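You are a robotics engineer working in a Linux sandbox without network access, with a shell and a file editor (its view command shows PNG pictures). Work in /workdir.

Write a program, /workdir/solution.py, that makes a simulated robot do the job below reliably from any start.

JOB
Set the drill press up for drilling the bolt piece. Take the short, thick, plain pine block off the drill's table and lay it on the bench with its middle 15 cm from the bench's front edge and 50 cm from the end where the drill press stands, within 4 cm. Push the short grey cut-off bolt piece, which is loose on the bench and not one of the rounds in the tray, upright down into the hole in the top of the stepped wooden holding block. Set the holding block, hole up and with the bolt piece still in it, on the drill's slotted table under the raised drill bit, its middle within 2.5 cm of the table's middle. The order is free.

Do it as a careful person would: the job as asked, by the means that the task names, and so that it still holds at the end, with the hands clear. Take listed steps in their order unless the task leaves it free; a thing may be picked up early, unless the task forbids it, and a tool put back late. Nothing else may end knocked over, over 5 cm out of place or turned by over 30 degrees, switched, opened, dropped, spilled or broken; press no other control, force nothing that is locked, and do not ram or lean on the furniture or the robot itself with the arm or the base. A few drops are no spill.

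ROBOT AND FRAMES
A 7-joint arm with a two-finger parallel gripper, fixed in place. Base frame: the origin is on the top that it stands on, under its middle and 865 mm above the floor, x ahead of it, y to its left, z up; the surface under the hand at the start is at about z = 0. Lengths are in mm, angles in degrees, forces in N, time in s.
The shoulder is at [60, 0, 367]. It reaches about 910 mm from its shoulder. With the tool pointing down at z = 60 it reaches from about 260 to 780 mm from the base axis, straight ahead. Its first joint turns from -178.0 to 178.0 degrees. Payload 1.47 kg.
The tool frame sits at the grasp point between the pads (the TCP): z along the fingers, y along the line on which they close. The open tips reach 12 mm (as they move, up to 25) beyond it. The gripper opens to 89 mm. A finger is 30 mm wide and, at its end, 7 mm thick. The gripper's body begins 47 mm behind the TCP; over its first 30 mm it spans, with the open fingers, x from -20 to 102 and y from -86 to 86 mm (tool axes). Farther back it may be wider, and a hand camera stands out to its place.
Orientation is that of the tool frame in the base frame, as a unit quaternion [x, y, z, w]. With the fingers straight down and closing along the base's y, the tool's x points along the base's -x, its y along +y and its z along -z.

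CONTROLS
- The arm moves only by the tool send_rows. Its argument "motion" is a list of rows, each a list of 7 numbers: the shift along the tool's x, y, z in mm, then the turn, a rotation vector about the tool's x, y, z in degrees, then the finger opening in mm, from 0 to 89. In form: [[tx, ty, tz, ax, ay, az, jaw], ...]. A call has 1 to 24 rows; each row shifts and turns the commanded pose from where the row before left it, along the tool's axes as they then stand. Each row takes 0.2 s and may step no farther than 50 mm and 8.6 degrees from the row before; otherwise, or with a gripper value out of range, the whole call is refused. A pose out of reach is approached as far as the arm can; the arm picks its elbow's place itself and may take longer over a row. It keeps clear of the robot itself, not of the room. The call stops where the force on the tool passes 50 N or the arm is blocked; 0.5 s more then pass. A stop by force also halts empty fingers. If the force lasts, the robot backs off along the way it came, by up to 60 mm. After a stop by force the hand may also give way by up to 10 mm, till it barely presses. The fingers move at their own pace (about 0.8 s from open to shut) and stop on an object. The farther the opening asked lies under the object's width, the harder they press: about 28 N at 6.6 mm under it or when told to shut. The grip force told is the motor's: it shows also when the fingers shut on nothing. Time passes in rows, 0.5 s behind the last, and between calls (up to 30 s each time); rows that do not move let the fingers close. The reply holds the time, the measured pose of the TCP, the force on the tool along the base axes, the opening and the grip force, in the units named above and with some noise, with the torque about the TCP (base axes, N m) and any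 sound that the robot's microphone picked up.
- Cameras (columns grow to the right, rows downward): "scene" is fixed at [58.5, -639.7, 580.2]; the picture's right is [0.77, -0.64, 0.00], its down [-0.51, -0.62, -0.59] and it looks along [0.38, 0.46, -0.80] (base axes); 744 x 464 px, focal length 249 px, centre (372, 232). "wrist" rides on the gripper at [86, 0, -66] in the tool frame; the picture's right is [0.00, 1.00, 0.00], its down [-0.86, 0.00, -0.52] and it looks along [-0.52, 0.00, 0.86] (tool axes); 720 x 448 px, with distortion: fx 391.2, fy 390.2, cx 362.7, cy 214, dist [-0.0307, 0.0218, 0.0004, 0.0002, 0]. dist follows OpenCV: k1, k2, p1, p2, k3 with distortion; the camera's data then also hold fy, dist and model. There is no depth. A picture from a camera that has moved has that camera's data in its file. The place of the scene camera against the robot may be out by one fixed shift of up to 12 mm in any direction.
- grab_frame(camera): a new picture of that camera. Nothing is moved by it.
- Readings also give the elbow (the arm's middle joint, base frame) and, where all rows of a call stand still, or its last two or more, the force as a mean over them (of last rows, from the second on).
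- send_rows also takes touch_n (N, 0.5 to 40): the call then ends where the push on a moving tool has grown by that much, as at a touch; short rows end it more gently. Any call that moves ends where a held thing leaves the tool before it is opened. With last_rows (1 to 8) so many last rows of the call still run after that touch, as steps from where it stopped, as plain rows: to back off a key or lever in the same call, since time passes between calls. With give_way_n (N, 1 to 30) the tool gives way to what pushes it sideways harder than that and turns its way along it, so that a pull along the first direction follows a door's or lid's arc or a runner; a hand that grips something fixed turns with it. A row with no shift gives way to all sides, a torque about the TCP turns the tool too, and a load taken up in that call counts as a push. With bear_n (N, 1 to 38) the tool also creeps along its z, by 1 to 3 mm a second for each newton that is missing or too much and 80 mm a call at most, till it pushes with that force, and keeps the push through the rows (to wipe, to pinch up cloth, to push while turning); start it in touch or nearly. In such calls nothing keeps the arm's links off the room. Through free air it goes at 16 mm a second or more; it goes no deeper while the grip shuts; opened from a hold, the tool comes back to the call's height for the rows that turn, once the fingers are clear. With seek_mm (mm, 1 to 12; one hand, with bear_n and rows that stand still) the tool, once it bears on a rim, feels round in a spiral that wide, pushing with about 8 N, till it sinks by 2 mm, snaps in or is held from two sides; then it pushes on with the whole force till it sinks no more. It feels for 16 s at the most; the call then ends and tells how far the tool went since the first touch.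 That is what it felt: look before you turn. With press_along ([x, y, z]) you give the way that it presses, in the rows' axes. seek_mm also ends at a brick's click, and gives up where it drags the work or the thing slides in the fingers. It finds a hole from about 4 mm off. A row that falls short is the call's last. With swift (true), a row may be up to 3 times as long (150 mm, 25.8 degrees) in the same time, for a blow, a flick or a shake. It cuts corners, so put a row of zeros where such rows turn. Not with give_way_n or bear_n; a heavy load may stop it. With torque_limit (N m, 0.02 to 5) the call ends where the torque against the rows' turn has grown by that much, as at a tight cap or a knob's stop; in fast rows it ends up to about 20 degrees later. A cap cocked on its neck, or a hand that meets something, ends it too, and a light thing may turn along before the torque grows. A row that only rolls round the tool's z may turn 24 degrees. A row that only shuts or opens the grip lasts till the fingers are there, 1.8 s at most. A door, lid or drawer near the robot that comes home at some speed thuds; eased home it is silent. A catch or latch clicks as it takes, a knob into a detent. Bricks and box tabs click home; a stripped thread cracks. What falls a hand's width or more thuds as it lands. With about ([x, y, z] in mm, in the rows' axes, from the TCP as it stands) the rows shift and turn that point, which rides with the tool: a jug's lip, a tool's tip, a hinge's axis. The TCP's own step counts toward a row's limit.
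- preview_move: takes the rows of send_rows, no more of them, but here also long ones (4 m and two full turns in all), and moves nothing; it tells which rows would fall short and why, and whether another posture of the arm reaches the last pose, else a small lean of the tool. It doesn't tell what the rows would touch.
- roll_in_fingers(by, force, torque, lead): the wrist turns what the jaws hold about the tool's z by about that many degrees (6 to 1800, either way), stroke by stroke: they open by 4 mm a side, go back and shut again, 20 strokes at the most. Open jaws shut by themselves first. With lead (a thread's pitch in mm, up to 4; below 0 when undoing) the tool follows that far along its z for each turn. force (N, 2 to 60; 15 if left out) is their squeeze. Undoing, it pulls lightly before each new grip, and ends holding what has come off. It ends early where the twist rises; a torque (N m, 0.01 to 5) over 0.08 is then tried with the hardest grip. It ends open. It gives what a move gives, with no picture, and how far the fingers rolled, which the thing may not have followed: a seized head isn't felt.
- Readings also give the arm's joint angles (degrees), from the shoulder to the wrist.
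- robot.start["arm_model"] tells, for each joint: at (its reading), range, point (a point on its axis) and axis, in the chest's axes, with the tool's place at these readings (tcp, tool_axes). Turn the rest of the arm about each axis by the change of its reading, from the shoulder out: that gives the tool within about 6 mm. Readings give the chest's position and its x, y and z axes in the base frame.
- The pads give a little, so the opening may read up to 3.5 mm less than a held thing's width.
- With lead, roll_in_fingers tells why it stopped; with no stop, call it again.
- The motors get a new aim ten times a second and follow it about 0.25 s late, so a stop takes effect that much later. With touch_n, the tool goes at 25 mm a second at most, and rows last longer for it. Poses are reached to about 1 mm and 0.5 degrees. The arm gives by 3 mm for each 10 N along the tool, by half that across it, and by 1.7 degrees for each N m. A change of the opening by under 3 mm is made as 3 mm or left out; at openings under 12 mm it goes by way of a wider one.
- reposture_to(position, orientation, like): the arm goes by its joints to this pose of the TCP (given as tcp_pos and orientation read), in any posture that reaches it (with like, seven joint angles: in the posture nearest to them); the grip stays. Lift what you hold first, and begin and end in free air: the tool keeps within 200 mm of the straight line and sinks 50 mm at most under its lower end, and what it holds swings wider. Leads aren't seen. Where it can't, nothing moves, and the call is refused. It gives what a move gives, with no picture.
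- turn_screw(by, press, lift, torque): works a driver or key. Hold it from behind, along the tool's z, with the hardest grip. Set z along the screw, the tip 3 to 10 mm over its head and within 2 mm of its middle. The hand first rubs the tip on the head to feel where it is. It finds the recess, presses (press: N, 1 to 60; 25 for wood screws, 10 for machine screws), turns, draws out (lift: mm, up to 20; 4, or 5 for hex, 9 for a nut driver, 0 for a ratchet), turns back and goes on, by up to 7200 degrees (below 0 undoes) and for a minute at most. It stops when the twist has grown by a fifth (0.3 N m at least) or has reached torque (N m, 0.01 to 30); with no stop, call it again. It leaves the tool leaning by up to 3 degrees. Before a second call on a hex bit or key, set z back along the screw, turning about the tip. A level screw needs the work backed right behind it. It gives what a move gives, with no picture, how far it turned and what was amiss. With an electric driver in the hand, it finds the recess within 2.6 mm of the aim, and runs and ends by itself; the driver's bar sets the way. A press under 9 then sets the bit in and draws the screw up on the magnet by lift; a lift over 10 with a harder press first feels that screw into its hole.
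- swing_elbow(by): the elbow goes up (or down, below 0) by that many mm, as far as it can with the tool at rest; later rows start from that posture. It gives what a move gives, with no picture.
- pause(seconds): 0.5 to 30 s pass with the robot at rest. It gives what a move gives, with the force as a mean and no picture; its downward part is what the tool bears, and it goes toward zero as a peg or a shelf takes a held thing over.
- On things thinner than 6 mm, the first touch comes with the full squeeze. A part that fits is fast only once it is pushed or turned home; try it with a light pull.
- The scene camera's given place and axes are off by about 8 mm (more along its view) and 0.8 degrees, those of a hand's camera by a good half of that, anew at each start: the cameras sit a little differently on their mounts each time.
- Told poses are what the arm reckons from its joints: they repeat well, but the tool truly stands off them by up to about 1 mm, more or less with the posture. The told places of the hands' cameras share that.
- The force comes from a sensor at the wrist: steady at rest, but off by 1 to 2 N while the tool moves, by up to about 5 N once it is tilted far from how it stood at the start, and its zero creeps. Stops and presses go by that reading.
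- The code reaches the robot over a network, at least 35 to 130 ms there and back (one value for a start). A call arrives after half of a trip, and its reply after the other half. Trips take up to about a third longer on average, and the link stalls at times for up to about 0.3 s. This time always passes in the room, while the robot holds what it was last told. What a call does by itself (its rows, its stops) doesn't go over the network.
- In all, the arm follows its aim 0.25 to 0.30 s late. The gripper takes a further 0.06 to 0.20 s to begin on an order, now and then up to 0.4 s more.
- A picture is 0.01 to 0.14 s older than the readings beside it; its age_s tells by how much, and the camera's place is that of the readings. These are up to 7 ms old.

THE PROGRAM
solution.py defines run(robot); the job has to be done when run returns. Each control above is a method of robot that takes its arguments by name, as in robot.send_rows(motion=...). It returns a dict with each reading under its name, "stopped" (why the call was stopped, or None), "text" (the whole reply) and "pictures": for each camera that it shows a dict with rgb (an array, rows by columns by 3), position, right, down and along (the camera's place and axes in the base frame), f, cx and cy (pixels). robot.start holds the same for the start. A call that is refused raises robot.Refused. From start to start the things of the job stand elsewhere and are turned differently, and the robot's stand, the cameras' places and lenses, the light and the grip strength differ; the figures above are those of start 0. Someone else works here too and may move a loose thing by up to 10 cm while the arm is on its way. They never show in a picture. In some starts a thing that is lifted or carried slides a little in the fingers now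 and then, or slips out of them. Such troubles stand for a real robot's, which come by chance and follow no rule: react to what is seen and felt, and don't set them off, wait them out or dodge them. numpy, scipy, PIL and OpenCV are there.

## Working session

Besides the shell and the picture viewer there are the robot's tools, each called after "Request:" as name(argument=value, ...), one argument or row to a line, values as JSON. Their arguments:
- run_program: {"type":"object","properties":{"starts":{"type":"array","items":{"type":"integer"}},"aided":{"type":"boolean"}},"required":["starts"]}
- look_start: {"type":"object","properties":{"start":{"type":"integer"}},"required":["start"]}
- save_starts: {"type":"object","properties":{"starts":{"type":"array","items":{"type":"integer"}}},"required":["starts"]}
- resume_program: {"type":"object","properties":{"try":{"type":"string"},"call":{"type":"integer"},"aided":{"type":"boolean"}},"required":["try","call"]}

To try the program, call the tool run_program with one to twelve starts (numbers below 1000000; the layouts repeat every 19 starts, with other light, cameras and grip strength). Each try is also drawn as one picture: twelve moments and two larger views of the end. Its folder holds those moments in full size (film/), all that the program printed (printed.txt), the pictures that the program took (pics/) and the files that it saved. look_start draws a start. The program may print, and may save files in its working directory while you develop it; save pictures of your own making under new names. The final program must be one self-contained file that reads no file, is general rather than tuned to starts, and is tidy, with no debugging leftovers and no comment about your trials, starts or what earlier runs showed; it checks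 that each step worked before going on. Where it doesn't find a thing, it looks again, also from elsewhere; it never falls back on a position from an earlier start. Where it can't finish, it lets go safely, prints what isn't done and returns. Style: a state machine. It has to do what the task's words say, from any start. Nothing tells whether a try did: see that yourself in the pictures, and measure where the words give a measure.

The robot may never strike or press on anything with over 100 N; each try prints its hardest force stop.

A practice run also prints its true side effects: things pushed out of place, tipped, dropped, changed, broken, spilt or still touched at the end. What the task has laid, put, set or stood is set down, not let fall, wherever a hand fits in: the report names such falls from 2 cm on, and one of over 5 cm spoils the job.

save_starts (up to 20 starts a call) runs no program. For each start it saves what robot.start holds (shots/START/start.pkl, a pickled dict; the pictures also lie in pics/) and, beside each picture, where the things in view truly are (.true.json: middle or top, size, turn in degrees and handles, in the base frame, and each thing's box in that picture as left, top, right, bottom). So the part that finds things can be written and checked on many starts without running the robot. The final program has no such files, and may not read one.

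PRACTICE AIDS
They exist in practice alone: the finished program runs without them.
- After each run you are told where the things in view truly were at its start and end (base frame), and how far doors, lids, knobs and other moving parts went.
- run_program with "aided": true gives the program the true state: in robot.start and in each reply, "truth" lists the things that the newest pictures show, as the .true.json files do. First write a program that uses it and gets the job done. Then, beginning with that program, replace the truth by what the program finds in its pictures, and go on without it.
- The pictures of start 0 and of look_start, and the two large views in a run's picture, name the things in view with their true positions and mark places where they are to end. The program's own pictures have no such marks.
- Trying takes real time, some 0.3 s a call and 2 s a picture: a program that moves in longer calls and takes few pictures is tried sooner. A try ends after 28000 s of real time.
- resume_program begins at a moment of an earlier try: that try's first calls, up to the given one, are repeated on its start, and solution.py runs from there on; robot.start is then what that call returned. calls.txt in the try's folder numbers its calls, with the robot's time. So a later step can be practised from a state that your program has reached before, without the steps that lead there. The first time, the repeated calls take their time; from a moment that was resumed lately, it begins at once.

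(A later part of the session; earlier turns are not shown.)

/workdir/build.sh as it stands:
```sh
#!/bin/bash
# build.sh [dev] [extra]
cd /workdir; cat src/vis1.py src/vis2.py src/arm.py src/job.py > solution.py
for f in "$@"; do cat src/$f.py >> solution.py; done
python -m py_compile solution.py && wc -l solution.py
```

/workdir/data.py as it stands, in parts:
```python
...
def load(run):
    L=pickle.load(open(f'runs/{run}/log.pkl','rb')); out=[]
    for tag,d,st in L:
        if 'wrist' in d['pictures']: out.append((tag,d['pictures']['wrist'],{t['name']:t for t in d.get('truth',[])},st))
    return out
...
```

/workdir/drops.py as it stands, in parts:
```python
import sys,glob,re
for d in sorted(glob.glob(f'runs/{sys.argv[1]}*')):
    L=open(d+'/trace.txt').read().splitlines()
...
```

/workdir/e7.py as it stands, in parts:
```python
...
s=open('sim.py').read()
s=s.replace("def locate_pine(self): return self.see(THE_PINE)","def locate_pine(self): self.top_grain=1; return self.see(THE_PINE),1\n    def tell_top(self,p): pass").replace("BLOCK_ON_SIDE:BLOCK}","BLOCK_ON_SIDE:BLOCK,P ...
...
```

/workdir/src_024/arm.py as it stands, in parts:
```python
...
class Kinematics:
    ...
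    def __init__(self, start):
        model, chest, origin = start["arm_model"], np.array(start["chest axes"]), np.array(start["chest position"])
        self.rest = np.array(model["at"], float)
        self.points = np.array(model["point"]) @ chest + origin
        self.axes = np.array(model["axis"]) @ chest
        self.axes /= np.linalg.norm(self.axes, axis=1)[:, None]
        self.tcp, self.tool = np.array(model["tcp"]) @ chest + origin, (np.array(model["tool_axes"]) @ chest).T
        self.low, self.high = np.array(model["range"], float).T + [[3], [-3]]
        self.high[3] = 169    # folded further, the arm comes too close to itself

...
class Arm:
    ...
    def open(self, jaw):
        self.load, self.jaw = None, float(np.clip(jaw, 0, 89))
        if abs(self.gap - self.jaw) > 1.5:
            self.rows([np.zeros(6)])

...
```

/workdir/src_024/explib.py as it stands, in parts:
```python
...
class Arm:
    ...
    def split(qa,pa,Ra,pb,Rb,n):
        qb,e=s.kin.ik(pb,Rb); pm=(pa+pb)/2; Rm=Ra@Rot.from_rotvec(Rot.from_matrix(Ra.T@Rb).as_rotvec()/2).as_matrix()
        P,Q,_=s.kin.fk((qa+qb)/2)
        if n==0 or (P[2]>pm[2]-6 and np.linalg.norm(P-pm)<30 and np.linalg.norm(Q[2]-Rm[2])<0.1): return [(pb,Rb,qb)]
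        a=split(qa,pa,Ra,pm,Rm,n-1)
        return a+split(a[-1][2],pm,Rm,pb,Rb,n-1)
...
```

Request:
run_program(
  starts=[110,111,112,113,114,115,116,117,118,119],
)

```text
start 110: the program ran to its end; ended at 239 s after 177 calls; force stops 0; side effects: none; picture: runs/024_start110/film.png
truly, at the start (base frame, mm): pine packer middle [900.0, 230.0, 151.0], turned 0.0 degrees; cut-off bolt piece middle [633.0, 11.0, 14.0], turned -37.0 degrees; holding block bore top [790.0, -65.0, 23.0], turned 0.0 degrees; split holding block middle [785.0, -64.0, 23.0], turned 0.0 degrees; top of the drill table top [900.0, 250.0, 135.0], turned 0.0 degrees
truly, at the end (base frame, mm): pine packer middle [479.0, -43.0, 16.0], turned 90.0 degrees; holding block bore top [897.0, 248.0, 157.0], turned 1.0 degrees; split holding block middle [892.0, 249.0, 158.0], turned 1.0 degrees; top of the drill table top [900.0, 250.0, 135.0], turned 0.0 degrees; clamp pad middle [466.0, 115.0, 12.0], slid to 0.0 (shut -34.0, open 58.0); clamp screw middle [561.0, 115.0, 13.0], turned to -0.0 degrees (shut -6120.0, open 10440.0); rusty screw clamp middle [455.0, 152.0, 12.0], turned 0.0 degrees; steel round middle [577.0, 290.0, 9.0], turned 115.0 degrees; vice screw middle [231.0, 170.0, 43.0], turned to -0.0 degrees (shut -4200.0, open 3540.0); thread tap middle [345.0, 275.0, 9.0], turned 80.0 degrees; steel round middle [591.0, 319.0, 9.0], turned 75.0 degrees; brass round middle [622.0, 313.0, 9.0], turned 160.0 degrees; stock tray middle [630.0, 310.0, 8.0], turned 0.0 degrees; aluminium round middle [677.0, 283.0, 9.0], turned 102.0 degrees; right bench drawer middle [630.0, 1.0, -122.0], slid to 0.0 (shut 0.0, open 340.0); centre punch middle [350.0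, 360.0, 4.0], turned 90.0 degrees
truly, parts that move: clamp pad slides from -34 (shut) to 58 (open) mm: 0 at the start, 0 to 0 on the way, 0 at the end; clamp screw turns from -6120 (shut) to 10440 (open) degrees: -0 at the start, -0 to -0 on the way, -0 at the end; drill table turns from 0 (shut) to 60 (open) degrees: 0 at the start, 0 to 0 on the way, -0 at the end; table collar slides from 0 (shut) to 130 (open) mm: -0 at the start, -0 to -0 on the way, -0 at the end; chuck collar turns from 0 (shut) to 360 (open) degrees: -0 at the start, -0 to -0 on the way, -0 at the end; chuck sleeve turns from -290 (shut) to 700 (open) degrees: 0 at the start, 0 to 0 on the way, 0 at the end; right bench drawer slides from 0 (shut) to 340 (open) mm: 0 at the start, 0 to 0 on the way, 0 at the end; vice screw turns from -4200 (shut) to 3540 (open) degrees: -0 at the start, -0 to -0 on the way, -0 at the end
insert_bolt: the hole is out of reach with this grip
The drill press is set up.

start 111: the program ran to its end; ended at 247 s after 187 calls; force stops 0; side effects: none; picture: runs/024_start111/film.png
truly, at the start (base frame, mm): pine packer middle [900.0, 230.0, 151.0], turned 0.0 degrees; workbench top [60.0, 250.0, 0.0], turned 0.0 degrees; cut-off bolt piece middle [615.0, -15.0, 14.0], turned -129.0 degrees; holding block bore top [715.0, -90.0, 23.0], turned 0.0 degrees; split holding block middle [710.0, -89.0, 23.0], turned 0.0 degrees; top of the drill table top [900.0, 250.0, 135.0], turned 0.0 degrees; clamp pad middle [466.0, 115.0, 12.0], slid to 0.0 (shut -34.0, open 58.0); rusty screw clamp middle [455.0, 152.0, 12.0], turned 0.0 degrees; quill lock lever middle [853.0, 210.0, 407.0], turned to 90.0 degrees (shut 0.0, open 90.0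); clamp screw middle [561.0, 115.0, 13.0], turned to -0.0 degrees (shut -6120.0, open 10440.0)
truly, at the end (base frame, mm): pine packer middle [479.0, -50.0, 16.0], turned 90.0 degrees; workbench top [60.0, 250.0, 0.0], turned 0.0 degrees; holding block bore top [903.0, 247.0, 158.0], turned 2.0 degrees; split holding block middle [898.0, 248.0, 158.0], turned 2.0 degrees; top of the drill table top [900.0, 250.0, 135.0], turned 0.0 degrees; clamp pad middle [466.0, 115.0, 12.0], slid to 0.0 (shut -34.0, open 58.0); clamp screw middle [561.0, 115.0, 13.0], turned to -0.0 degrees (shut -6120.0, open 10440.0); rusty screw clamp middle [455.0, 152.0, 12.0], turned 0.0 degrees; vice screw middle [231.0, 170.0, 43.0], turned to -0.0 degrees (shut -4200.0, open 3540.0); steel round middle [577.0, 290.0, 9.0], turned 115.0 degrees; thread tap middle [345.0, 275.0, 9.0], turned 80.0 degrees; steel round middle [591.0, 319.0, 9.0], turned 75.0 degrees; brass round middle [622.0, 313.0, 9.0], turned 160.0 degrees; stock tray middle [630.0, 310.0, 8.0], turned 0.0 degrees; aluminium round middle [677.0, 283.0, 9.0], turned 102.0 degrees; brass round middle [651.0, 336.0, 9.0], turned 82.0 degrees
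truly, parts that move: clamp pad slides from -34 (shut) to 58 (open) mm: 0 at the start, 0 to 0 on the way, 0 at the end; quill lock lever turns from 0 (shut) to 90 (open) degrees: 90 at the start, 90 to 90 on the way, 90 at the end; clamp screw turns from -6120 (shut) to 10440 (open) degrees: -0 at the start, -0 to -0 on the way, -0 at the end; chuck collar turns from 0 (shut) to 360 (open) degrees: -0 at the start, -0 to -0 on the way, -0 at the end; chuck sleeve turns from -290 (shut) to 700 (open) degrees: 0 at the start, 0 to 0 on the way, 0 at the end; quill slides from -36 (shut) to 14 (open) mm: -36 at the start, -36 to -36 on the way, -36 at the end; speed dial turns from 0 (shut) to 220 (open) degrees: -0 at the start, -0 to -0 on the way, -0 at the end; drill table turns from 0 (shut) to 60 (open) degrees: 0 at the start, 0 to 0 on the way, -0 at the end
pick_up: the pine block has moved
The drill press is set up.

start 112: the program ran to its end; ended at 311 s after 235 calls; force stops 0; side effects: none; picture: runs/024_start112/film.png
truly, at the start (base frame, mm): pine packer middle [693.0, -367.0, 151.0], turned -45.0 degrees; cut-off bolt piece middle [468.0, -340.0, 14.0], turned -18.0 degrees; holding block bore top [434.0, -434.0, 23.0], turned -45.0 degrees; split holding block middle [431.0, -430.0, 23.0], turned -45.0 degrees; top of the drill table top [707.0, -353.0, 135.0], turned -45.0 degrees; quill lock lever middle [646.0, -348.0, 407.0], turned to 90.0 degrees (shut 0.0, open 90.0); start button middle [662.0, -394.0, 424.0], slid to -0.0 (shut 0.0, open 4.0); speed dial middle [671.0, -413.0, 454.0], turned to -0.0 degrees (shut 0.0, open 220.0); stop button middle [691.0, -419.0, 424.0], slid to -0.0 (shut 0.0, open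 4.0); quill middle [716.0, -360.0, 427.0], slid to -36.0 (shut -36.0, open 14.0); chuck collar middle [716.0, -360.0, 350.0], turned to -0.0 degrees (shut 0.0, open 360.0); chuck sleeve middle [716.0, -360.0, 326.0], turned to 0.0 degrees (shut -290.0, open 700.0); 9.5 mm drill bit middle [716.0, -360.0, 260.0], turned -45.0 degrees
truly, at the end (base frame, mm): pine packer middle [197.0, -268.0, 16.0], turned 45.0 degrees; holding block bore top [707.0, -358.0, 158.0], turned -44.0 degrees; split holding block middle [703.0, -353.0, 158.0], turned -44.0 degrees; top of the drill table top [707.0, -353.0, 135.0], turned -45.0 degrees; clamp screw middle [372.0, -209.0, 13.0], turned to -0.0 degrees (shut -6120.0, open 10440.0); clamp pad middle [305.0, -142.0, 12.0], slid to 0.0 (shut -34.0, open 58.0); rusty screw clamp middle [323.0, -108.0, 12.0], turned -45.0 degrees; steel round middle [507.0, -97.0, 9.0], turned 70.0 degrees; aluminium round middle [573.0, -173.0, 9.0], turned 57.0 degrees; steel round middle [537.0, -86.0, 9.0], turned 30.0 degrees; brass round middle [555.0, -112.0, 9.0], turned 115.0 degrees; stock tray middle [559.0, -120.0, 8.0], turned -45.0 degrees; thread tap middle [332.0, 57.0, 9.0], turned 35.0 degrees; brass round middle [592.0, -117.0, 9.0], turned 37.0 degrees
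truly, parts that move: quill lock lever turns from 0 (shut) to 90 (open) degrees: 90 at the start, 90 to 90 on the way, 90 at the end; start button slides from 0 (shut) to 4 (open) mm: -0 at the start, -0 to -0 on the way, -0 at the end; speed dial turns from 0 (shut) to 220 (open) degrees: -0 at the start, -0 to -0 on the way, -0 at the end; stop button slides from 0 (shut) to 4 (open) mm: -0 at the start, -0 to -0 on the way, -0 at the end; quill slides from -36 (shut) to 14 (open) mm: -36 at the start, -36 to -36 on the way, -36 at the end; chuck collar turns from 0 (shut) to 360 (open) degrees: -0 at the start, -0 to -0 on the way, -0 at the end; chuck sleeve turns from -290 (shut) to 700 (open) degrees: 0 at the start, 0 to 0 on the way, 0 at the end; clamp screw turns from -6120 (shut) to 10440 (open) degrees: -0 at the start, -0 to -0 on the way, -0 at the end
put_down: the pine block slipped out of the fingers
put_down: the pine block slipped out of the fingers
put_down: the pine block slipped out of the fingers
The drill press is set up.

start 113: the program ran to its end; ended at 246 s after 177 calls; force stops 0; side effects: none; picture: runs/024_start113/film.png
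truly, at the start (base frame, mm): pine packer middle [658.0, -332.0, 151.0], turned -45.0 degrees; cut-off bolt piece middle [404.0, -341.0, 14.0], turned 165.0 degrees; holding block bore top [287.0, -405.0, 23.0], turned -45.0 degrees; split holding block middle [283.0, -401.0, 23.0], turned -45.0 degrees; top of the drill table top [672.0, -318.0, 135.0], turned -45.0 degrees; quill lock lever middle [610.0, -313.0, 407.0], turned to 90.0 degrees (shut 0.0, open 90.0); start button middle [626.0, -359.0, 424.0], slid to -0.0 (shut 0.0, open 4.0); speed dial middle [636.0, -377.0, 454.0], turned to -0.0 degrees (shut 0.0, open 220.0); stop button middle [655.0, -384.0, 424.0], slid to -0.0 (shut 0.0, open 4.0); chuck collar middle [681.0, -324.0, 350.0], turned to -0.0 degrees (shut 0.0, open 360.0); chuck sleeve middle [681.0, -324.0, 326.0], turned to 0.0 degrees (shut -290.0, open 700.0); 9.5 mm drill bit middle [681.0, -324.0, 260.0], turned -45.0 degrees; clamp screw middle [337.0, -174.0, 13.0], turned to -0.0 degrees (shut -6120.0, open 10440.0)
truly, at the end (base frame, mm): pine packer middle [166.0, -230.0, 16.0], turned -135.0 degrees; holding block bore top [672.0, -323.0, 157.0], turned -45.0 degrees; split holding block middle [669.0, -319.0, 158.0], turned -45.0 degrees; top of the drill table top [672.0, -318.0, 135.0], turned -45.0 degrees; clamp screw middle [337.0, -174.0, 13.0], turned to -0.0 degrees (shut -6120.0, open 10440.0); clamp pad middle [270.0, -107.0, 12.0], slid to 0.0 (shut -34.0, open 58.0); rusty screw clamp middle [288.0, -73.0, 12.0], turned -45.0 degrees; steel round middle [472.0, -62.0, 9.0], turned 70.0 degrees; aluminium round middle [537.0, -137.0, 9.0], turned 57.0 degrees; brass round middle [519.0, -77.0, 9.0], turned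 115.0 degrees; steel round middle [502.0, -51.0, 9.0], turned 30.0 degrees; stock tray middle [523.0, -85.0, 8.0], turned -45.0 degrees; brass round middle [557.0, -81.0, 9.0], turned 37.0 degrees; aluminium round middle [575.0, -109.0, 9.0], turned 145.0 degrees; right bench drawer middle [305.0, -303.0, -122.0], slid to 0.0 (shut 0.0, open 340.0); quill lock lever middle [610.0, -313.0, 407.0], turned to 90.0 degrees (shut 0.0, open 90.0)
truly, parts that move: quill lock lever turns from 0 (shut) to 90 (open) degrees: 90 at the start, 90 to 90 on the way, 90 at the end; start button slides from 0 (shut) to 4 (open) mm: -0 at the start, -0 to -0 on the way, -0 at the end; speed dial turns from 0 (shut) to 220 (open) degrees: -0 at the start, -0 to -0 on the way, -0 at the end; stop button slides from 0 (shut) to 4 (open) mm: -0 at the start, -0 to -0 on the way, -0 at the end; chuck collar turns from 0 (shut) to 360 (open) degrees: -0 at the start, -0 to -0 on the way, -0 at the end; chuck sleeve turns from -290 (shut) to 700 (open) degrees: 0 at the start, 0 to 0 on the way, 0 at the end; clamp screw turns from -6120 (shut) to 10440 (open) degrees: -0 at the start, -0 to -0 on the way, -0 at the end; feed handle turns from -122 (shut) to 48 (open) degrees: -121.3 at the start, -121.3 to -121.3 on the way, -121.3 at the end
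The drill press is set up.

start 114: the program ran to its end; ended at 224 s after 174 calls; force stops 0; side effects: none; picture: runs/024_start114/film.png
truly, at the start (base frame, mm): pine packer middle [728.0, -403.0, 151.0], turned -45.0 degrees; cut-off bolt piece middle [544.0, -384.0, 14.0], turned -86.0 degrees; holding block bore top [444.0, -434.0, 23.0], turned -45.0 degrees; split holding block middle [441.0, -430.0, 23.0], turned -45.0 degrees
truly, at the end (base frame, mm): pine packer middle [235.0, -301.0, 16.0], turned 45.0 degrees; workbench top [148.0, 205.0, 0.0], turned -45.0 degrees; holding block bore top [740.0, -391.0, 157.0], turned -44.0 degrees; split holding block middle [737.0, -387.0, 158.0], turned -44.0 degrees; top of the drill table top [743.0, -389.0, 135.0], turned -45.0 degrees; clamp screw middle [407.0, -244.0, 13.0], turned to -0.0 degrees (shut -6120.0, open 10440.0); clamp pad middle [340.0, -178.0, 12.0], slid to 0.0 (shut -34.0, open 58.0); rusty screw clamp middle [358.0, -143.0, 12.0], turned -45.0 degrees; steel round middle [542.0, -132.0, 9.0], turned 70.0 degrees; steel round middle [572.0, -122.0, 9.0], turned 30.0 degrees; brass round middle [590.0, -148.0, 9.0], turned 115.0 degrees; stock tray middle [594.0, -155.0, 8.0], turned -45.0 degrees; vice screw middle [213.0, 28.0, 43.0], turned to -0.0 degrees (shut -4200.0, open 3540.0); thread tap middle [368.0, 22.0, 9.0], turned 35.0 degrees; right bench drawer middle [376.0, -374.0, -122.0], slid to 0.0 (shut 0.0, open 340.0); quill lock lever middle [681.0, -384.0, 407.0], turned to 90.0 degrees (shut 0.0, open 90.0)
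truly, parts that move: quill lock lever turns from 0 (shut) to 90 (open) degrees: 90 at the start, 90 to 90 on the way, 90 at the end; start button slides from 0 (shut) to 4 (open) mm: -0 at the start, -0 to -0 on the way, -0 at the end; speed dial turns from 0 (shut) to 220 (open) degrees: -0 at the start, -0 to -0 on the way, -0 at the end; stop button slides from 0 (shut) to 4 (open) mm: -0 at the start, -0 to -0 on the way, -0 at the end; quill slides from -36 (shut) to 14 (open) mm: -36 at the start, -36 to -36 on the way, -36 at the end; chuck collar turns from 0 (shut) to 360 (open) degrees: -0 at the start, -0 to -0 on the way, -0 at the end; chuck sleeve turns from -290 (shut) to 700 (open) degrees: 0 at the start, 0 to 0 on the way, 0 at the end; clamp screw turns from -6120 (shut) to 10440 (open) degrees: -0 at the start, -0 to -0 on the way, -0 at the end
The drill press is set up.

start 115: the program ran to its end; ended at 382 s after 282 calls; force stops 0; side effects: none; picture: runs/024_start115/film.png
truly, at the start (base frame, mm): pine packer middle [764.0, -368.0, 151.0], turned -45.0 degrees; workbench top [184.0, 240.0, 0.0], turned -45.0 degrees; cut-off bolt piece middle [325.0, -366.0, 14.0], turned -178.0 degrees; holding block bore top [407.0, -510.0, 23.0], turned -45.0 degrees; split holding block middle [403.0, -506.0, 23.0], turned -45.0 degrees; top of the drill table top [778.0, -354.0, 135.0], turned -45.0 degrees; quill lock lever middle [716.0, -349.0, 407.0], turned to 90.0 degrees (shut 0.0, open 90.0); start button middle [732.0, -395.0, 424.0], slid to -0.0 (shut 0.0, open 4.0); speed dial middle [742.0, -413.0, 454.0], turned to -0.0 degrees (shut 0.0, open 220.0)
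truly, at the end (base frame, mm): pine packer middle [271.0, -266.0, 16.0], turned -135.0 degrees; workbench top [184.0, 240.0, 0.0], turned -45.0 degrees; holding block bore top [776.0, -358.0, 157.0], turned -44.0 degrees; split holding block middle [773.0, -353.0, 158.0], turned -44.0 degrees; top of the drill table top [778.0, -354.0, 135.0], turned -45.0 degrees; clamp pad middle [376.0, -142.0, 12.0], slid to 0.0 (shut -34.0, open 58.0); clamp screw middle [443.0, -209.0, 13.0], turned to -0.0 degrees (shut -6120.0, open 10440.0); rusty screw clamp middle [394.0, -108.0, 12.0], turned -45.0 degrees; right bench drawer middle [411.0, -339.0, -122.0], slid to 0.0 (shut 0.0, open 340.0); vice screw middle [248.0, 63.0, 43.0], turned to -0.0 degrees (shut -4200.0, open 3540.0); thread tap middle [403.0, 57.0, 9.0], turned 35.0 degrees; stock tray middle [629.0, -120.0, 8.0], turned -45.0 degrees; drill vice middle [193.0, 118.0, 28.0], turned -45.0 degrees; vice jaw middle [184.0, 127.0, 32.0], slid to -0.0 (shut -35.0, open 30.0)
truly, parts that move: quill lock lever turns from 0 (shut) to 90 (open) degrees: 90 at the start, 90 to 90 on the way, 90 at the end; start button slides from 0 (shut) to 4 (open) mm: -0 at the start, -0 to -0 on the way, -0 at the end; speed dial turns from 0 (shut) to 220 (open) degrees: -0 at the start, -0 to -0 on the way, -0 at the end; stop button slides from 0 (shut) to 4 (open) mm: -0 at the start, -0 to -0 on the way, -0 at the end; chuck collar turns from 0 (shut) to 360 (open) degrees: -0 at the start, -0 to -0 on the way, -0 at the end; clamp screw turns from -6120 (shut) to 10440 (open) degrees: -0 at the start, -0 to -0 on the way, -0 at the end; chuck sleeve turns from -290 (shut) to 700 (open) degrees: 0 at the start, 0 to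 0 on the way, 0 at the end; clamp pad slides from -34 (shut) to 58 (open) mm: 0 at the start, 0 to 0 on the way, 0 at the end
pick_up: the pine block has moved
put_down: the pine block slipped out of the fingers
pick_up: the pine block slipped out of the fingers
put_down: the pine block slipped out of the fingers
put_down: the pine block slipped out of the fingers
The drill press is set up.

start 116: the program ran to its end; ended at 235 s after 177 calls; force stops 0; side effects: none; picture: runs/024_start116/film.png
truly, at the start (base frame, mm): pine packer middle [799.0, -403.0, 151.0], turned -45.0 degrees; workbench top [219.0, 205.0, 0.0], turned -45.0 degrees; cut-off bolt piece middle [373.0, -278.0, 14.0], turned -169.0 degrees; holding block bore top [454.0, -597.0, 23.0], turned -45.0 degrees; split holding block middle [451.0, -592.0, 23.0], turned -45.0 degrees; top of the drill table top [813.0, -389.0, 135.0], turned -45.0 degrees; vice screw middle [283.0, 28.0, 43.0], turned to -0.0 degrees (shut -4200.0, open 3540.0); rusty screw clamp middle [429.0, -143.0, 12.0], turned -45.0 degrees; thread tap middle [438.0, 22.0, 9.0], turned 35.0 degrees; clamp pad middle [411.0, -178.0, 12.0], slid to 0.0 (shut -34.0, open 58.0)
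truly, at the end (base frame, mm): pine packer middle [308.0, -298.0, 16.0], turned 45.0 degrees; workbench top [219.0, 205.0, 0.0], turned -45.0 degrees; holding block bore top [814.0, -391.0, 158.0], turned -44.0 degrees; split holding block middle [811.0, -387.0, 158.0], turned -44.0 degrees; top of the drill table top [813.0, -389.0, 135.0], turned -45.0 degrees; clamp pad middle [411.0, -178.0, 12.0], slid to 0.0 (shut -34.0, open 58.0); clamp screw middle [478.0, -244.0, 13.0], turned to -0.0 degrees (shut -6120.0, open 10440.0); rusty screw clamp middle [429.0, -143.0, 12.0], turned -45.0 degrees; steel round middle [613.0, -132.0, 9.0], turned 70.0 degrees; vice screw middle [283.0, 28.0, 43.0], turned to -0.0 degrees (shut -4200.0, open 3540.0); thread tap middle [438.0, 22.0, 9.0], turned 35.0 degrees; steel round middle [643.0, -122.0, 9.0], turned 30.0 degrees; brass round middle [661.0, -147.0, 9.0], turned 115.0 degrees; stock tray middle [665.0, -155.0, 8.0], turned -45.0 degrees; aluminium round middle [679.0, -208.0, 9.0], turned 57.0 degrees; brass round middle [698.0, -152.0, 9.0], turned 37.0 degrees
truly, parts that move: vice screw turns from -4200 (shut) to 3540 (open) degrees: -0 at the start, -0 to -0 on the way, -0 at the end; clamp pad slides from -34 (shut) to 58 (open) mm: 0 at the start, 0 to 0 on the way, 0 at the end; quill lock lever turns from 0 (shut) to 90 (open) degrees: 90 at the start, 90 to 90 on the way, 90 at the end; clamp screw turns from -6120 (shut) to 10440 (open) degrees: -0 at the start, -0 to -0 on the way, -0 at the end; speed dial turns from 0 (shut) to 220 (open) degrees: -0 at the start, -0 to -0 on the way, -0 at the end; work lamp button slides from 0 (shut) to 3 (open) mm: -0 at the start, -0 to -0 on the way, -0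 at the end; chuck collar turns from 0 (shut) to 360 (open) degrees: -0 at the start, -0 to -0 on the way, -0 at the end; chuck sleeve turns from -290 (shut) to 700 (open) degrees: 0 at the start, 0 to 0 on the way, 0 at the end
The drill press is set up.

start 117: the program ran to its end; ended at 331 s after 259 calls; force stops 0; side effects: none; picture: runs/024_start117/film.png
truly, at the start (base frame, mm): pine packer middle [764.0, -368.0, 151.0], turned -45.0 degrees; workbench top [184.0, 240.0, 0.0], turned -45.0 degrees; cut-off bolt piece middle [368.0, -231.0, 14.0], turned 35.0 degrees; holding block bore top [463.0, -326.0, 23.0], turned -45.0 degrees; split holding block middle [460.0, -322.0, 23.0], turned -45.0 degrees; top of the drill table top [778.0, -354.0, 135.0], turned -45.0 degrees
truly, at the end (base frame, mm): pine packer middle [271.0, -266.0, 16.0], turned 45.0 degrees; workbench top [184.0, 240.0, 0.0], turned -45.0 degrees; holding block bore top [775.0, -357.0, 157.0], turned -44.0 degrees; split holding block middle [771.0, -353.0, 158.0], turned -44.0 degrees; top of the drill table top [778.0, -354.0, 135.0], turned -45.0 degrees; clamp pad middle [376.0, -142.0, 12.0], slid to 0.0 (shut -34.0, open 58.0); clamp screw middle [443.0, -209.0, 13.0], turned to -0.0 degrees (shut -6120.0, open 10440.0); rusty screw clamp middle [394.0, -108.0, 12.0], turned -45.0 degrees; right bench drawer middle [411.0, -339.0, -122.0], slid to 0.0 (shut 0.0, open 340.0); vice screw middle [248.0, 63.0, 43.0], turned to -0.0 degrees (shut -4200.0, open 3540.0); thread tap middle [403.0, 57.0, 9.0], turned 35.0 degrees; stock tray middle [629.0, -120.0, 8.0], turned -45.0 degrees; drill vice middle [193.0, 118.0, 28.0], turned -45.0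 degrees; vice jaw middle [184.0, 127.0, 32.0], slid to -0.0 (shut -35.0, open 30.0)
truly, parts that move: quill lock lever turns from 0 (shut) to 90 (open) degrees: 90 at the start, 90 to 90 on the way, 90 at the end; start button slides from 0 (shut) to 4 (open) mm: -0 at the start, -0 to -0 on the way, -0 at the end; speed dial turns from 0 (shut) to 220 (open) degrees: -0 at the start, -0 to -0 on the way, -0 at the end; stop button slides from 0 (shut) to 4 (open) mm: -0 at the start, -0 to -0 on the way, -0 at the end; chuck collar turns from 0 (shut) to 360 (open) degrees: -0 at the start, -0 to -0 on the way, -0 at the end; clamp screw turns from -6120 (shut) to 10440 (open) degrees: -0 at the start, -0 to -0 on the way, -0 at the end; chuck sleeve turns from -290 (shut) to 700 (open) degrees: 0 at the start, 0 to 0 on the way, 0 at the end; clamp pad slides from -34 (shut) to 58 (open) mm: 0 at the start, 0 to 0 on the way, 0 at the end
insert_bolt: the hole is not where the holding block was
insert_bolt: the arm met something on its way
insert_bolt: the arm met something on its way
insert_bolt: the arm met something on its way
put_back: the arm met something on its way
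put_down: the pine block slipped out of the fingers
The drill press is set up.

start 118: the program ran to its end; ended at 494 s after 376 calls; force stops 0; side effects: none; picture: runs/024_start118/film.png
truly, at the start (base frame, mm): pine packer middle [728.0, -332.0, 151.0], turned -45.0 degrees; workbench top [148.0, 276.0, 0.0], turned -45.0 degrees; cut-off bolt piece middle [701.0, -142.0, 14.0], turned -39.0 degrees; holding block bore top [444.0, -417.0, 23.0], turned -45.0 degrees; split holding block middle [441.0, -413.0, 23.0], turned -45.0 degrees; top of the drill table top [743.0, -318.0, 135.0], turned -45.0 degrees; work lamp button middle [714.0, 318.0, 285.0], slid to -0.0 (shut 0.0, open 3.0); 12 mm drill bit middle [598.0, 194.0, 84.0], turned 75.0 degrees; 10 mm drill bit middle [574.0, 218.0, 75.0], turned -5.0 degrees; 8 mm drill bit middle [526.0, 266.0, 67.0], turned -85.0 degrees; dip pot middle [552.0, 99.0, 25.0], turned -45.0 degrees; 7 mm drill bit middle [502.0, 290.0, 63.0], turned -125.0 degrees; centre punch middle [431.0, 149.0, 4.0], turned 45.0 degrees; thread tap middle [368.0, 93.0, 9.0], turned 35.0 degrees; quill lock lever middle [681.0, -313.0, 407.0], turned to 90.0 degrees (shut 0.0, open 90.0); 6 mm drill bit middle [478.0, 314.0, 55.0], turned -165.0 degrees
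truly, at the end (base frame, mm): pine packer middle [234.0, -231.0, 16.0], turned -135.0 degrees; workbench top [148.0, 276.0, 0.0], turned -45.0 degrees; holding block bore top [743.0, -321.0, 158.0], turned -44.0 degrees; split holding block middle [740.0, -317.0, 158.0], turned -44.0 degrees; top of the drill table top [743.0, -318.0, 135.0], turned -45.0 degrees; clamp screw middle [407.0, -174.0, 13.0], turned to -0.0 degrees (shut -6120.0, open 10440.0); clamp pad middle [340.0, -107.0, 12.0], slid to 0.0 (shut -34.0, open 58.0); rusty screw clamp middle [358.0, -73.0, 12.0], turned -45.0 degrees; right bench drawer middle [376.0, -303.0, -122.0], slid to 0.0 (shut 0.0, open 340.0); steel round middle [542.0, -62.0, 9.0], turned 70.0 degrees; aluminium round middle [608.0, -137.0, 9.0], turned 57.0 degrees; stock tray middle [594.0, -85.0, 8.0], turned -45.0 degrees; thread tap middle [368.0, 93.0, 9.0], turned 35.0 degrees
truly, parts that move: work lamp button slides from 0 (shut) to 3 (open) mm: -0 at the start, -0 to -0 on the way, -0 at the end; quill lock lever turns from 0 (shut) to 90 (open) degrees: 90 at the start, 90 to 90 on the way, 90 at the end; start button slides from 0 (shut) to 4 (open) mm: -0 at the start, -0 to -0 on the way, -0 at the end; speed dial turns from 0 (shut) to 220 (open) degrees: -0 at the start, -0 to -0 on the way, -0 at the end; stop button slides from 0 (shut) to 4 (open) mm: -0 at the start, -0 to -0 on the way, -0 at the end; chuck collar turns from 0 (shut) to 360 (open) degrees: -0 at the start, -0 to -0 on the way, -0 at the end; chuck sleeve turns from -290 (shut) to 700 (open) degrees: 0 at the start, 0 to 0 on the way, 0 at the end; clamp screw turns from -6120 (shut) to 10440 (open) degrees: -0 at the start, -0 to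 -0 on the way, -0 at the end
insert_bolt: the bolt piece slipped out of the fingers
put_down: the pine block slipped out of the fingers
put_down: the pine block slipped out of the fingers
put_down: the pine block slipped out of the fingers
put_down: the pine block slipped out of the fingers
pick_up: the pine block slipped out of the fingers
The drill press is set up.

start 119: the program ran to its end; ended at 225 s after 171 calls; force stops 0; side effects: none; picture: runs/024_start119/film.png
truly, at the start (base frame, mm): pine packer middle [764.0, -367.0, 151.0], turned -45.0 degrees; workbench top [184.0, 240.0, 0.0], turned -45.0 degrees; cut-off bolt piece middle [530.0, -147.0, 14.0], turned 165.0 degrees; holding block bore top [435.0, -385.0, 23.0], turned -45.0 degrees; split holding block middle [432.0, -381.0, 23.0], turned -45.0 degrees; top of the drill table top [778.0, -353.0, 135.0], turned -45.0 degrees
truly, at the end (base frame, mm): pine packer middle [269.0, -268.0, 16.0], turned -135.0 degrees; workbench top [184.0, 240.0, 0.0], turned -45.0 degrees; holding block bore top [777.0, -359.0, 158.0], turned -44.0 degrees; split holding block middle [773.0, -355.0, 158.0], turned -44.0 degrees; top of the drill table top [778.0, -353.0, 135.0], turned -45.0 degrees; clamp screw middle [443.0, -209.0, 13.0], turned to 0.0 degrees (shut -6120.0, open 10440.0); clamp pad middle [376.0, -142.0, 12.0], slid to 0.0 (shut -34.0, open 58.0); rusty screw clamp middle [394.0, -108.0, 12.0], turned -45.0 degrees; steel round middle [578.0, -97.0, 9.0], turned 70.0 degrees; steel round middle [608.0, -86.0, 9.0], turned 30.0 degrees; brass round middle [625.0, -112.0, 9.0], turned 115.0 degrees; aluminium round middle [644.0, -173.0, 9.0],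 turned 57.0 degrees; stock tray middle [629.0, -120.0, 8.0], turned -45.0 degrees; vice screw middle [248.0, 63.0, 43.0], turned to -0.0 degrees (shut -4200.0, open 3540.0); thread tap middle [403.0, 57.0, 9.0], turned 35.0 degrees; brass round middle [663.0, -117.0, 9.0], turned 37.0 degrees
truly, parts that move: quill lock lever turns from 0 (shut) to 90 (open) degrees: 90 at the start, 90 to 90 on the way, 90 at the end; speed dial turns from 0 (shut) to 220 (open) degrees: -0 at the start, -0 to -0 on the way, -0 at the end; chuck collar turns from 0 (shut) to 360 (open) degrees: -0 at the start, -0 to -0 on the way, -0 at the end; clamp screw turns from -6120 (shut) to 10440 (open) degrees: -0 at the start, -0 to -0 on the way, 0 at the end; chuck sleeve turns from -290 (shut) to 700 (open) degrees: 0 at the start, 0 to 0 on the way, 0 at the end; clamp pad slides from -34 (shut) to 58 (open) mm: 0 at the start, 0 to 0 on the way, 0 at the end; work lamp button slides from 0 (shut) to 3 (open) mm: -0 at the start, -0 to -0 on the way, -0 at the end; drill table turns from 0 (shut) to 60 (open) degrees: 0 at the start, 0 to 0 on the way, -0 at the end
The drill press is set up.
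```

```bash
cd /workdir; ls runs/024_start117 runs/024_start117/film; ls runs/024_start117/pics | tail -6; sed -n 44,72p runs/024_start117/calls.txt | cut -c1-260
```

```text
runs/024_start117:
calls.txt
film
film.png
pics
printed.txt
solution.py

runs/024_start117/film:
00_0s.png
01_18s.png
02_48s.png
03_65s.png
04_81s.png
05_106s.png
06_126s.png
07_164s.png
08_193s.png
09_228s.png
10_285s.png
11_331s.png
289_wrist.json
289_wrist.png
292_wrist.json
292_wrist.png
295_wrist.json
295_wrist.png
44 58.7 s reposture_to
45 59.8 s reposture_to
46 61.0 s reposture_to
47 62.2 s reposture_to
48 63.4 s reposture_to
49 64.8 s reposture_to
50 65.9 s pause
51 66.0 s grab_frame
52 66.8 s send_rows
53 69.2 s send_rows
54 70.6 s send_rows
55 71.4 s send_rows
56 73.0 s send_rows
57 74.2 s reposture_to
58 75.2 s reposture_to
59 76.3 s pause
60 76.4 s grab_frame
61 77.7 s reposture_to
62 79.0 s reposture_to
63 80.1 s pause
64 80.2 s grab_frame
65 81.5 s reposture_to
66 83.0 s reposture_to
67 84.4 s reposture_to
68 85.2 s reposture_to
69 87.3 s reposture_to
70 88.6 s reposture_to
71 89.7 s reposture_to
72 91.0 s reposture_to
```

View /workdir/runs/024_start117/film.png

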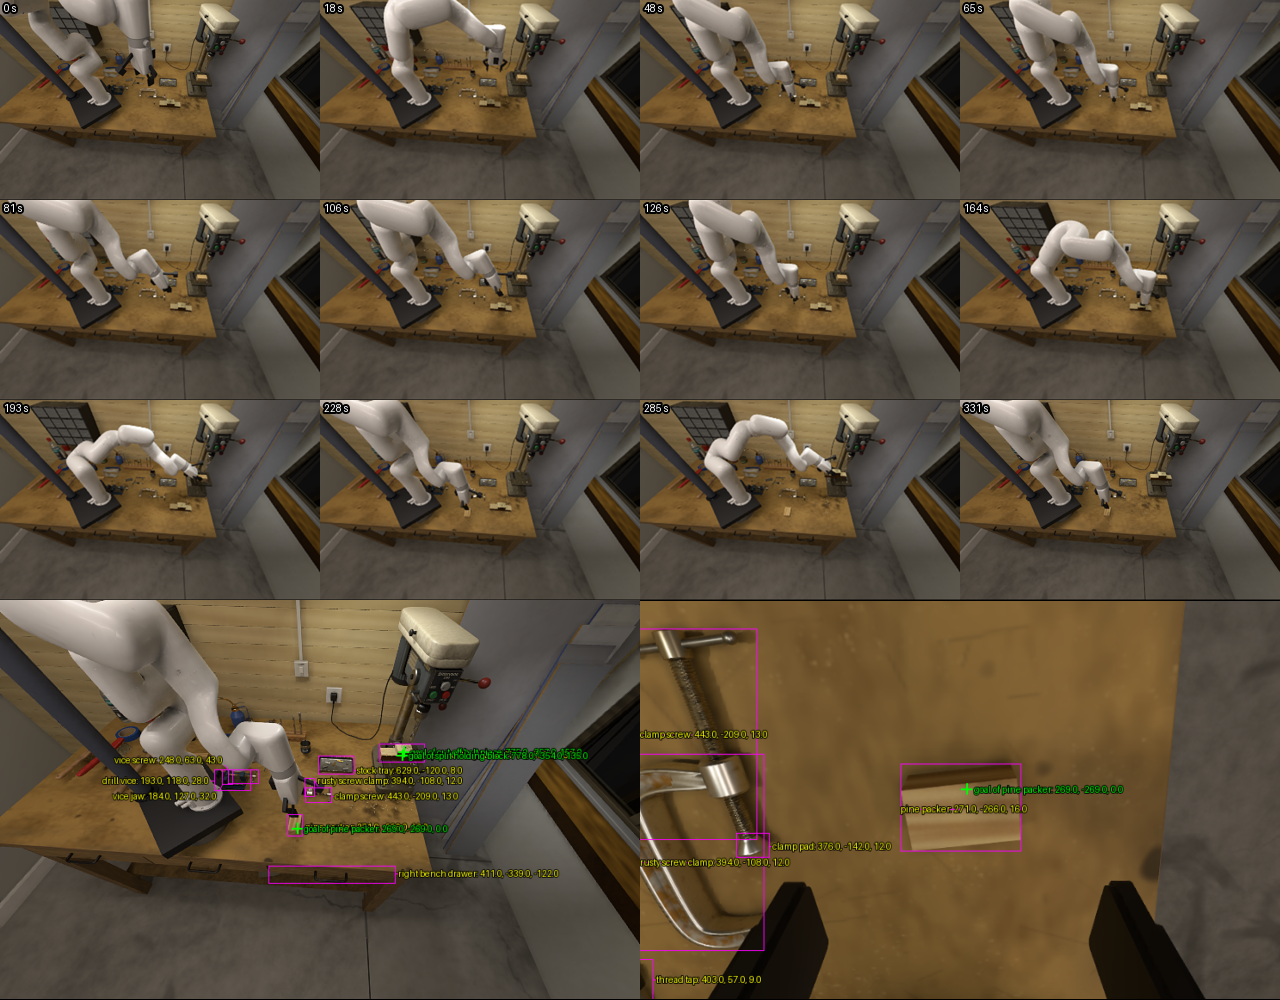

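```bash
cd /workdir && cat > endbolt.py <<'EOF'
"""endbolt.py PREFIX: the last oblique look at the drill's table of each run"""
import sys,glob,json,cv2,numpy as np
ims=[]
for d in sorted(glob.glob(f'runs/{sys.argv[1]}*')):
    for f in sorted(glob.glob(d+'/pics/*_wrist.json'),key=lambda s:-int(s.split('/')[-1].split('_')[0])):
        j=json.load(open(f)); j=j.get('camera',j) if isinstance(j.get('camera'),dict) else j
        a=np.array(j['along']); p=np.array(j['position']); t=p+270*a
        if abs(t[2]-151)<8 and a[2]>-0.95: break
    im=cv2.imread(f[:-4]+'png')[140:270,295:425]; im=cv2.resize(im,None,fx=2,fy=2,interpolation=cv2.INTER_CUBIC)
    cv2.putText(im,d.split('start')[1],(4,20),0,.7,(0,255,0),2); ims.append(im)
while len(ims)%5: ims.append(0*ims[0])
cv2.imwrite('v/a.png',np.vstack([np.hstack(ims[i:i+5]) for i in range(0,len(ims),5)]))
EOF
python endbolt.py 024; ./build.sh dev
```

```text
1574 solution.py
```

View /workdir/v/a.png

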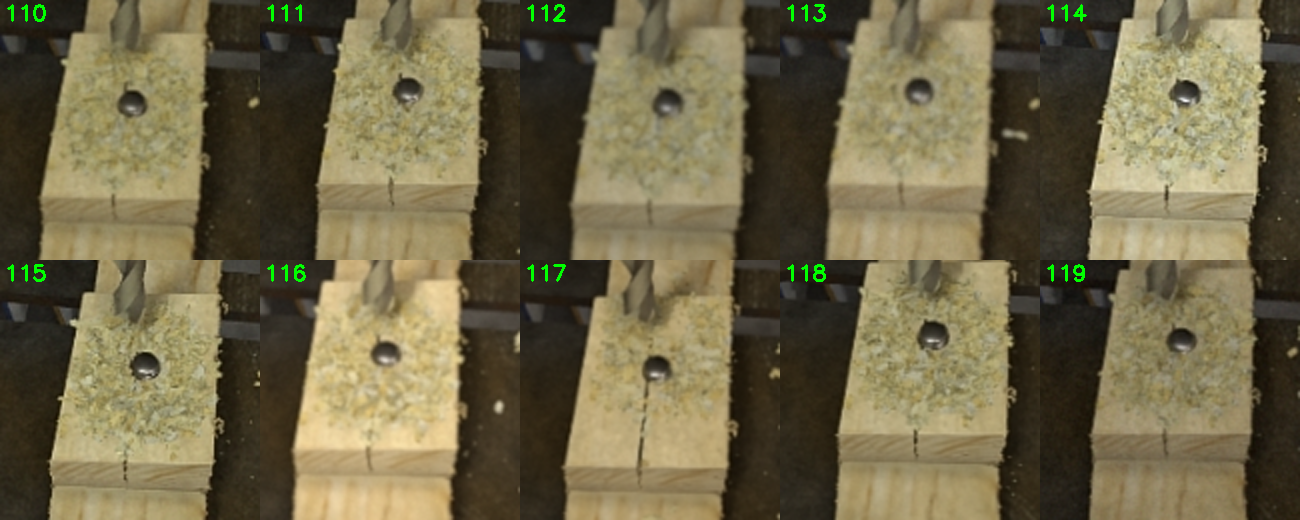

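Request:
run_program(
  starts=[117,118],
  aided=true,
)

```text
start 117: the program ran to its end; ended at 263 s after 203 calls; force stops 0; side effects: g clamp screw was changed; picture: runs/025_start117/film.png
truly, at the start (base frame, mm): pine packer middle [764.0, -368.0, 151.0], turned -45.0 degrees; workbench top [184.0, 240.0, 0.0], turned -45.0 degrees; cut-off bolt piece middle [368.0, -231.0, 14.0], turned 35.0 degrees; holding block bore top [463.0, -326.0, 23.0], turned -45.0 degrees; split holding block middle [460.0, -322.0, 23.0], turned -45.0 degrees; top of the drill table top [778.0, -354.0, 135.0], turned -45.0 degrees
truly, at the end (base frame, mm): pine packer middle [271.0, -266.0, 16.0], turned -136.0 degrees; workbench top [184.0, 240.0, 0.0], turned -45.0 degrees; holding block bore top [780.0, -360.0, 158.0], turned -45.0 degrees; split holding block middle [776.0, -356.0, 158.0], turned -45.0 degrees; top of the drill table top [778.0, -354.0, 135.0], turned -45.0 degrees; clamp screw middle [443.0, -209.0, 13.0], turned to -13.6 degrees (shut -6120.0, open 10440.0); clamp pad middle [376.0, -143.0, 12.0], slid to -0.1 (shut -34.0, open 58.0); rusty screw clamp middle [394.0, -108.0, 12.0], turned -45.0 degrees; steel round middle [578.0, -97.0, 9.0], turned 70.0 degrees; steel round middle [608.0, -87.0, 9.0], turned 30.0 degrees; stock tray middle [629.0, -120.0, 8.0], turned -45.0 degrees; vice screw middle [248.0, 63.0, 43.0], turned to -0.0 degrees (shut -4200.0, open 3540.0); thread tap middle [403.0, 57.0, 9.0], turned 35.0 degrees; right bench drawer middle [411.0, -339.0, -122.0], slid to 0.0 (shut 0.0, open 340.0); quill lock lever middle [716.0, -349.0, 407.0], turned to 90.0 degrees (shut 0.0, open 90.0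); centre punch middle [467.0, 113.0, 4.0], turned 45.0 degrees
truly, parts that move: quill lock lever turns from 0 (shut) to 90 (open) degrees: 90 at the start, 90 to 90 on the way, 90 at the end; start button slides from 0 (shut) to 4 (open) mm: -0 at the start, -0 to -0 on the way, -0 at the end; speed dial turns from 0 (shut) to 220 (open) degrees: -0 at the start, -0 to -0 on the way, -0 at the end; stop button slides from 0 (shut) to 4 (open) mm: -0 at the start, -0 to -0 on the way, -0 at the end; chuck collar turns from 0 (shut) to 360 (open) degrees: -0 at the start, -0 to -0 on the way, -0 at the end; clamp screw turns from -6120 (shut) to 10440 (open) degrees: -0 at the start, -13.6 to -0 on the way, -13.6 at the end; chuck sleeve turns from -290 (shut) to 700 (open) degrees: 0 at the start, 0 to 0 on the way, 0 at the end; clamp pad slides from -34 (shut) to 58 (open) mm: 0 at the start, -0.1 to 0 on the way, -0.1 at the end
pick_up: the holding block slipped out of the fingers
The drill press is set up.

start 118: the program ran to its end; ended at 303 s after 227 calls; force stops 0; side effects: none; picture: runs/025_start118/film.png
truly, at the start (base frame, mm): pine packer middle [728.0, -332.0, 151.0], turned -45.0 degrees; workbench top [148.0, 276.0, 0.0], turned -45.0 degrees; cut-off bolt piece middle [701.0, -142.0, 14.0], turned -39.0 degrees; holding block bore top [444.0, -417.0, 23.0], turned -45.0 degrees; split holding block middle [441.0, -413.0, 23.0], turned -45.0 degrees; top of the drill table top [743.0, -318.0, 135.0], turned -45.0 degrees; work lamp button middle [714.0, 318.0, 285.0], slid to -0.0 (shut 0.0, open 3.0); 12 mm drill bit middle [598.0, 194.0, 84.0], turned 75.0 degrees; 10 mm drill bit middle [574.0, 218.0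, 75.0], turned -5.0 degrees; 8 mm drill bit middle [526.0, 266.0, 67.0], turned -85.0 degrees; dip pot middle [552.0, 99.0, 25.0], turned -45.0 degrees; 7 mm drill bit middle [502.0, 290.0, 63.0], turned -125.0 degrees; centre punch middle [431.0, 149.0, 4.0], turned 45.0 degrees; thread tap middle [368.0, 93.0, 9.0], turned 35.0 degrees; quill lock lever middle [681.0, -313.0, 407.0], turned to 90.0 degrees (shut 0.0, open 90.0); 6 mm drill bit middle [478.0, 314.0, 55.0], turned -165.0 degrees
truly, at the end (base frame, mm): pine packer middle [238.0, -231.0, 16.0], turned 45.0 degrees; workbench top [148.0, 276.0, 0.0], turned -45.0 degrees; holding block bore top [742.0, -321.0, 158.0], turned -44.0 degrees; split holding block middle [739.0, -317.0, 158.0], turned -44.0 degrees; top of the drill table top [743.0, -318.0, 135.0], turned -45.0 degrees; clamp screw middle [407.0, -174.0, 13.0], turned to -0.0 degrees (shut -6120.0, open 10440.0); clamp pad middle [340.0, -107.0, 12.0], slid to 0.0 (shut -34.0, open 58.0); rusty screw clamp middle [358.0, -73.0, 12.0], turned -45.0 degrees; right bench drawer middle [376.0, -303.0, -122.0], slid to 0.0 (shut 0.0, open 340.0); steel round middle [542.0, -62.0, 9.0], turned 70.0 degrees; aluminium round middle [608.0, -137.0, 9.0], turned 57.0 degrees; stock tray middle [594.0, -85.0, 8.0], turned -45.0 degrees; thread tap middle [368.0, 93.0, 9.0], turned 35.0 degrees
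truly, parts that move: work lamp button slides from 0 (shut) to 3 (open) mm: -0 at the start, -0 to -0 on the way, -0 at the end; quill lock lever turns from 0 (shut) to 90 (open) degrees: 90 at the start, 90 to 90 on the way, 90 at the end; start button slides from 0 (shut) to 4 (open) mm: -0 at the start, -0 to -0 on the way, -0 at the end; speed dial turns from 0 (shut) to 220 (open) degrees: -0 at the start, -0 to -0 on the way, -0 at the end; stop button slides from 0 (shut) to 4 (open) mm: -0 at the start, -0 to -0 on the way, -0 at the end; chuck collar turns from 0 (shut) to 360 (open) degrees: -0 at the start, -0 to -0 on the way, -0 at the end; chuck sleeve turns from -290 (shut) to 700 (open) degrees: 0 at the start, 0 to 0 on the way, 0 at the end; clamp screw turns from -6120 (shut) to 10440 (open) degrees: -0 at the start, -0 to -0 on the way, -0 at the end
put_down: the pine block slipped out of the fingers
put_down: the pine block slipped out of the fingers
The drill press is set up.
```

```bash
cd /workdir && cat > t39.py <<'EOF'
import pickle
st,log=pickle.load(open('runs/025_start117/log.pkl','rb')); o=[]
for i,(n,k,d) in enumerate(log):
    if n=='grab_frame':
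        for t in d.get('truth',[]):
            if t['name']=='clamp screw': o.append((i+1,{k:v for k,v in t.items() if k not in('box','name')}))
print(o[0]); import json
last=None
for i,t in o:
    s=json.dumps({k:v for k,v in t.items() if 'box' not in k and 'pic' not in k})
    if s!=last: print(i,s[:260])
    last=s
print([i for i,_ in o])
EOF
python t39.py | cut -c1-600 | head -12; grep -B4 "slipped" runs/025_start118/trace.txt | sed 's/  */ /g' | cut -c1-170
```

```text
(3, {'centre': [443.0, -209.0, 13.0], 'handles': [[475.0, -241.0, 13.0]], 'moves': 'turns', 'axis': [-0.71, 0.71, 0.0], 'pivot': [480.0, -247.0, 13.0], 'now': -0.0, 'shut_open': [-6120.0, 10440.0]})
3 {"centre": [443.0, -209.0, 13.0], "handles": [[475.0, -241.0, 13.0]], "moves": "turns", "axis": [-0.71, 0.71, 0.0], "pivot": [480.0, -247.0, 13.0], "now": -0.0, "shut_open": [-6120.0, 10440.0]}
150 {"centre": [443.0, -209.0, 13.0], "handles": [[475.0, -241.0, 13.0]], "moves": "turns", "axis": [-0.71, 0.71, 0.0], "pivot": [480.0, -247.0, 13.0], "now": -7.4, "shut_open": [-6120.0, 10440.0]}
200 {"centre": [443.0, -209.0, 13.0], "handles": [[475.0, -241.0, 13.0]], "moves": "turns", "axis": [-0.71, 0.7, 0.0], "pivot": [481.0, -246.0, 13.0], "now": -13.6, "shut_open": [-6120.0, 10440.0]}
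[3, 12, 15, 18, 21, 24, 27, 30, 33, 36, 42, 51, 60, 63, 77, 123, 126, 129, 136, 140, 150, 153, 159, 163, 200, 203]
114 repo 0 t153 [-304.7 277.7 78.2] az-16 l57 F [ 1.1 -0.8 -0.3] g 44.9 27.3 [-86 62 35 144 -21 -56 -43] 
115 repo 0 t154 [-316.3 264.4 77.9] az-11 l57 F [ 0.8 -1.1 -0.2] g 44.9 27.7 [-101 66 42 146 -24 -46 -57] 
116 repo 0 t156 [-327.5 250.8 77.3] az-5 l57 F [ 0.9 -1.2 -0.4] g 44.9 27.2 [-114 71 47 148 -25 -33 -68] 
117 repo 0 t157 [-338.6 237. 77.7] az-0 l57 F [ 0.7 -1.2 0.3] g 44.4 0.3 [-125 73 52 149 -20 -22 -81] 
!! put_down: the pine block slipped out of the fingers
--
140 send 1 t184 [-321.2 242. 37.8] az-10 l0 F [-0.2 -0.4 0.6] g 44.9 27.8 [-38 34 0 127 0 19 -29] 
141 send 5 t186 [-321.8 242. 84. ] az-9 l-0 F [-0.2 -0.3 -0.7] g 44.9 27.7 [-38 26 0 128 0 26 -30] 
== put_down
142 repo 0 t188 [-451.5 165.7 83.8] az31 l0 F [ 0. -0.1 -0.1] g 28.8 2.1 [-49 11 0 156 1 13 -80] the held thing left the tool; the commanded pose is now the measured o
!! put_down: the pine block slipped out of the fingers
```

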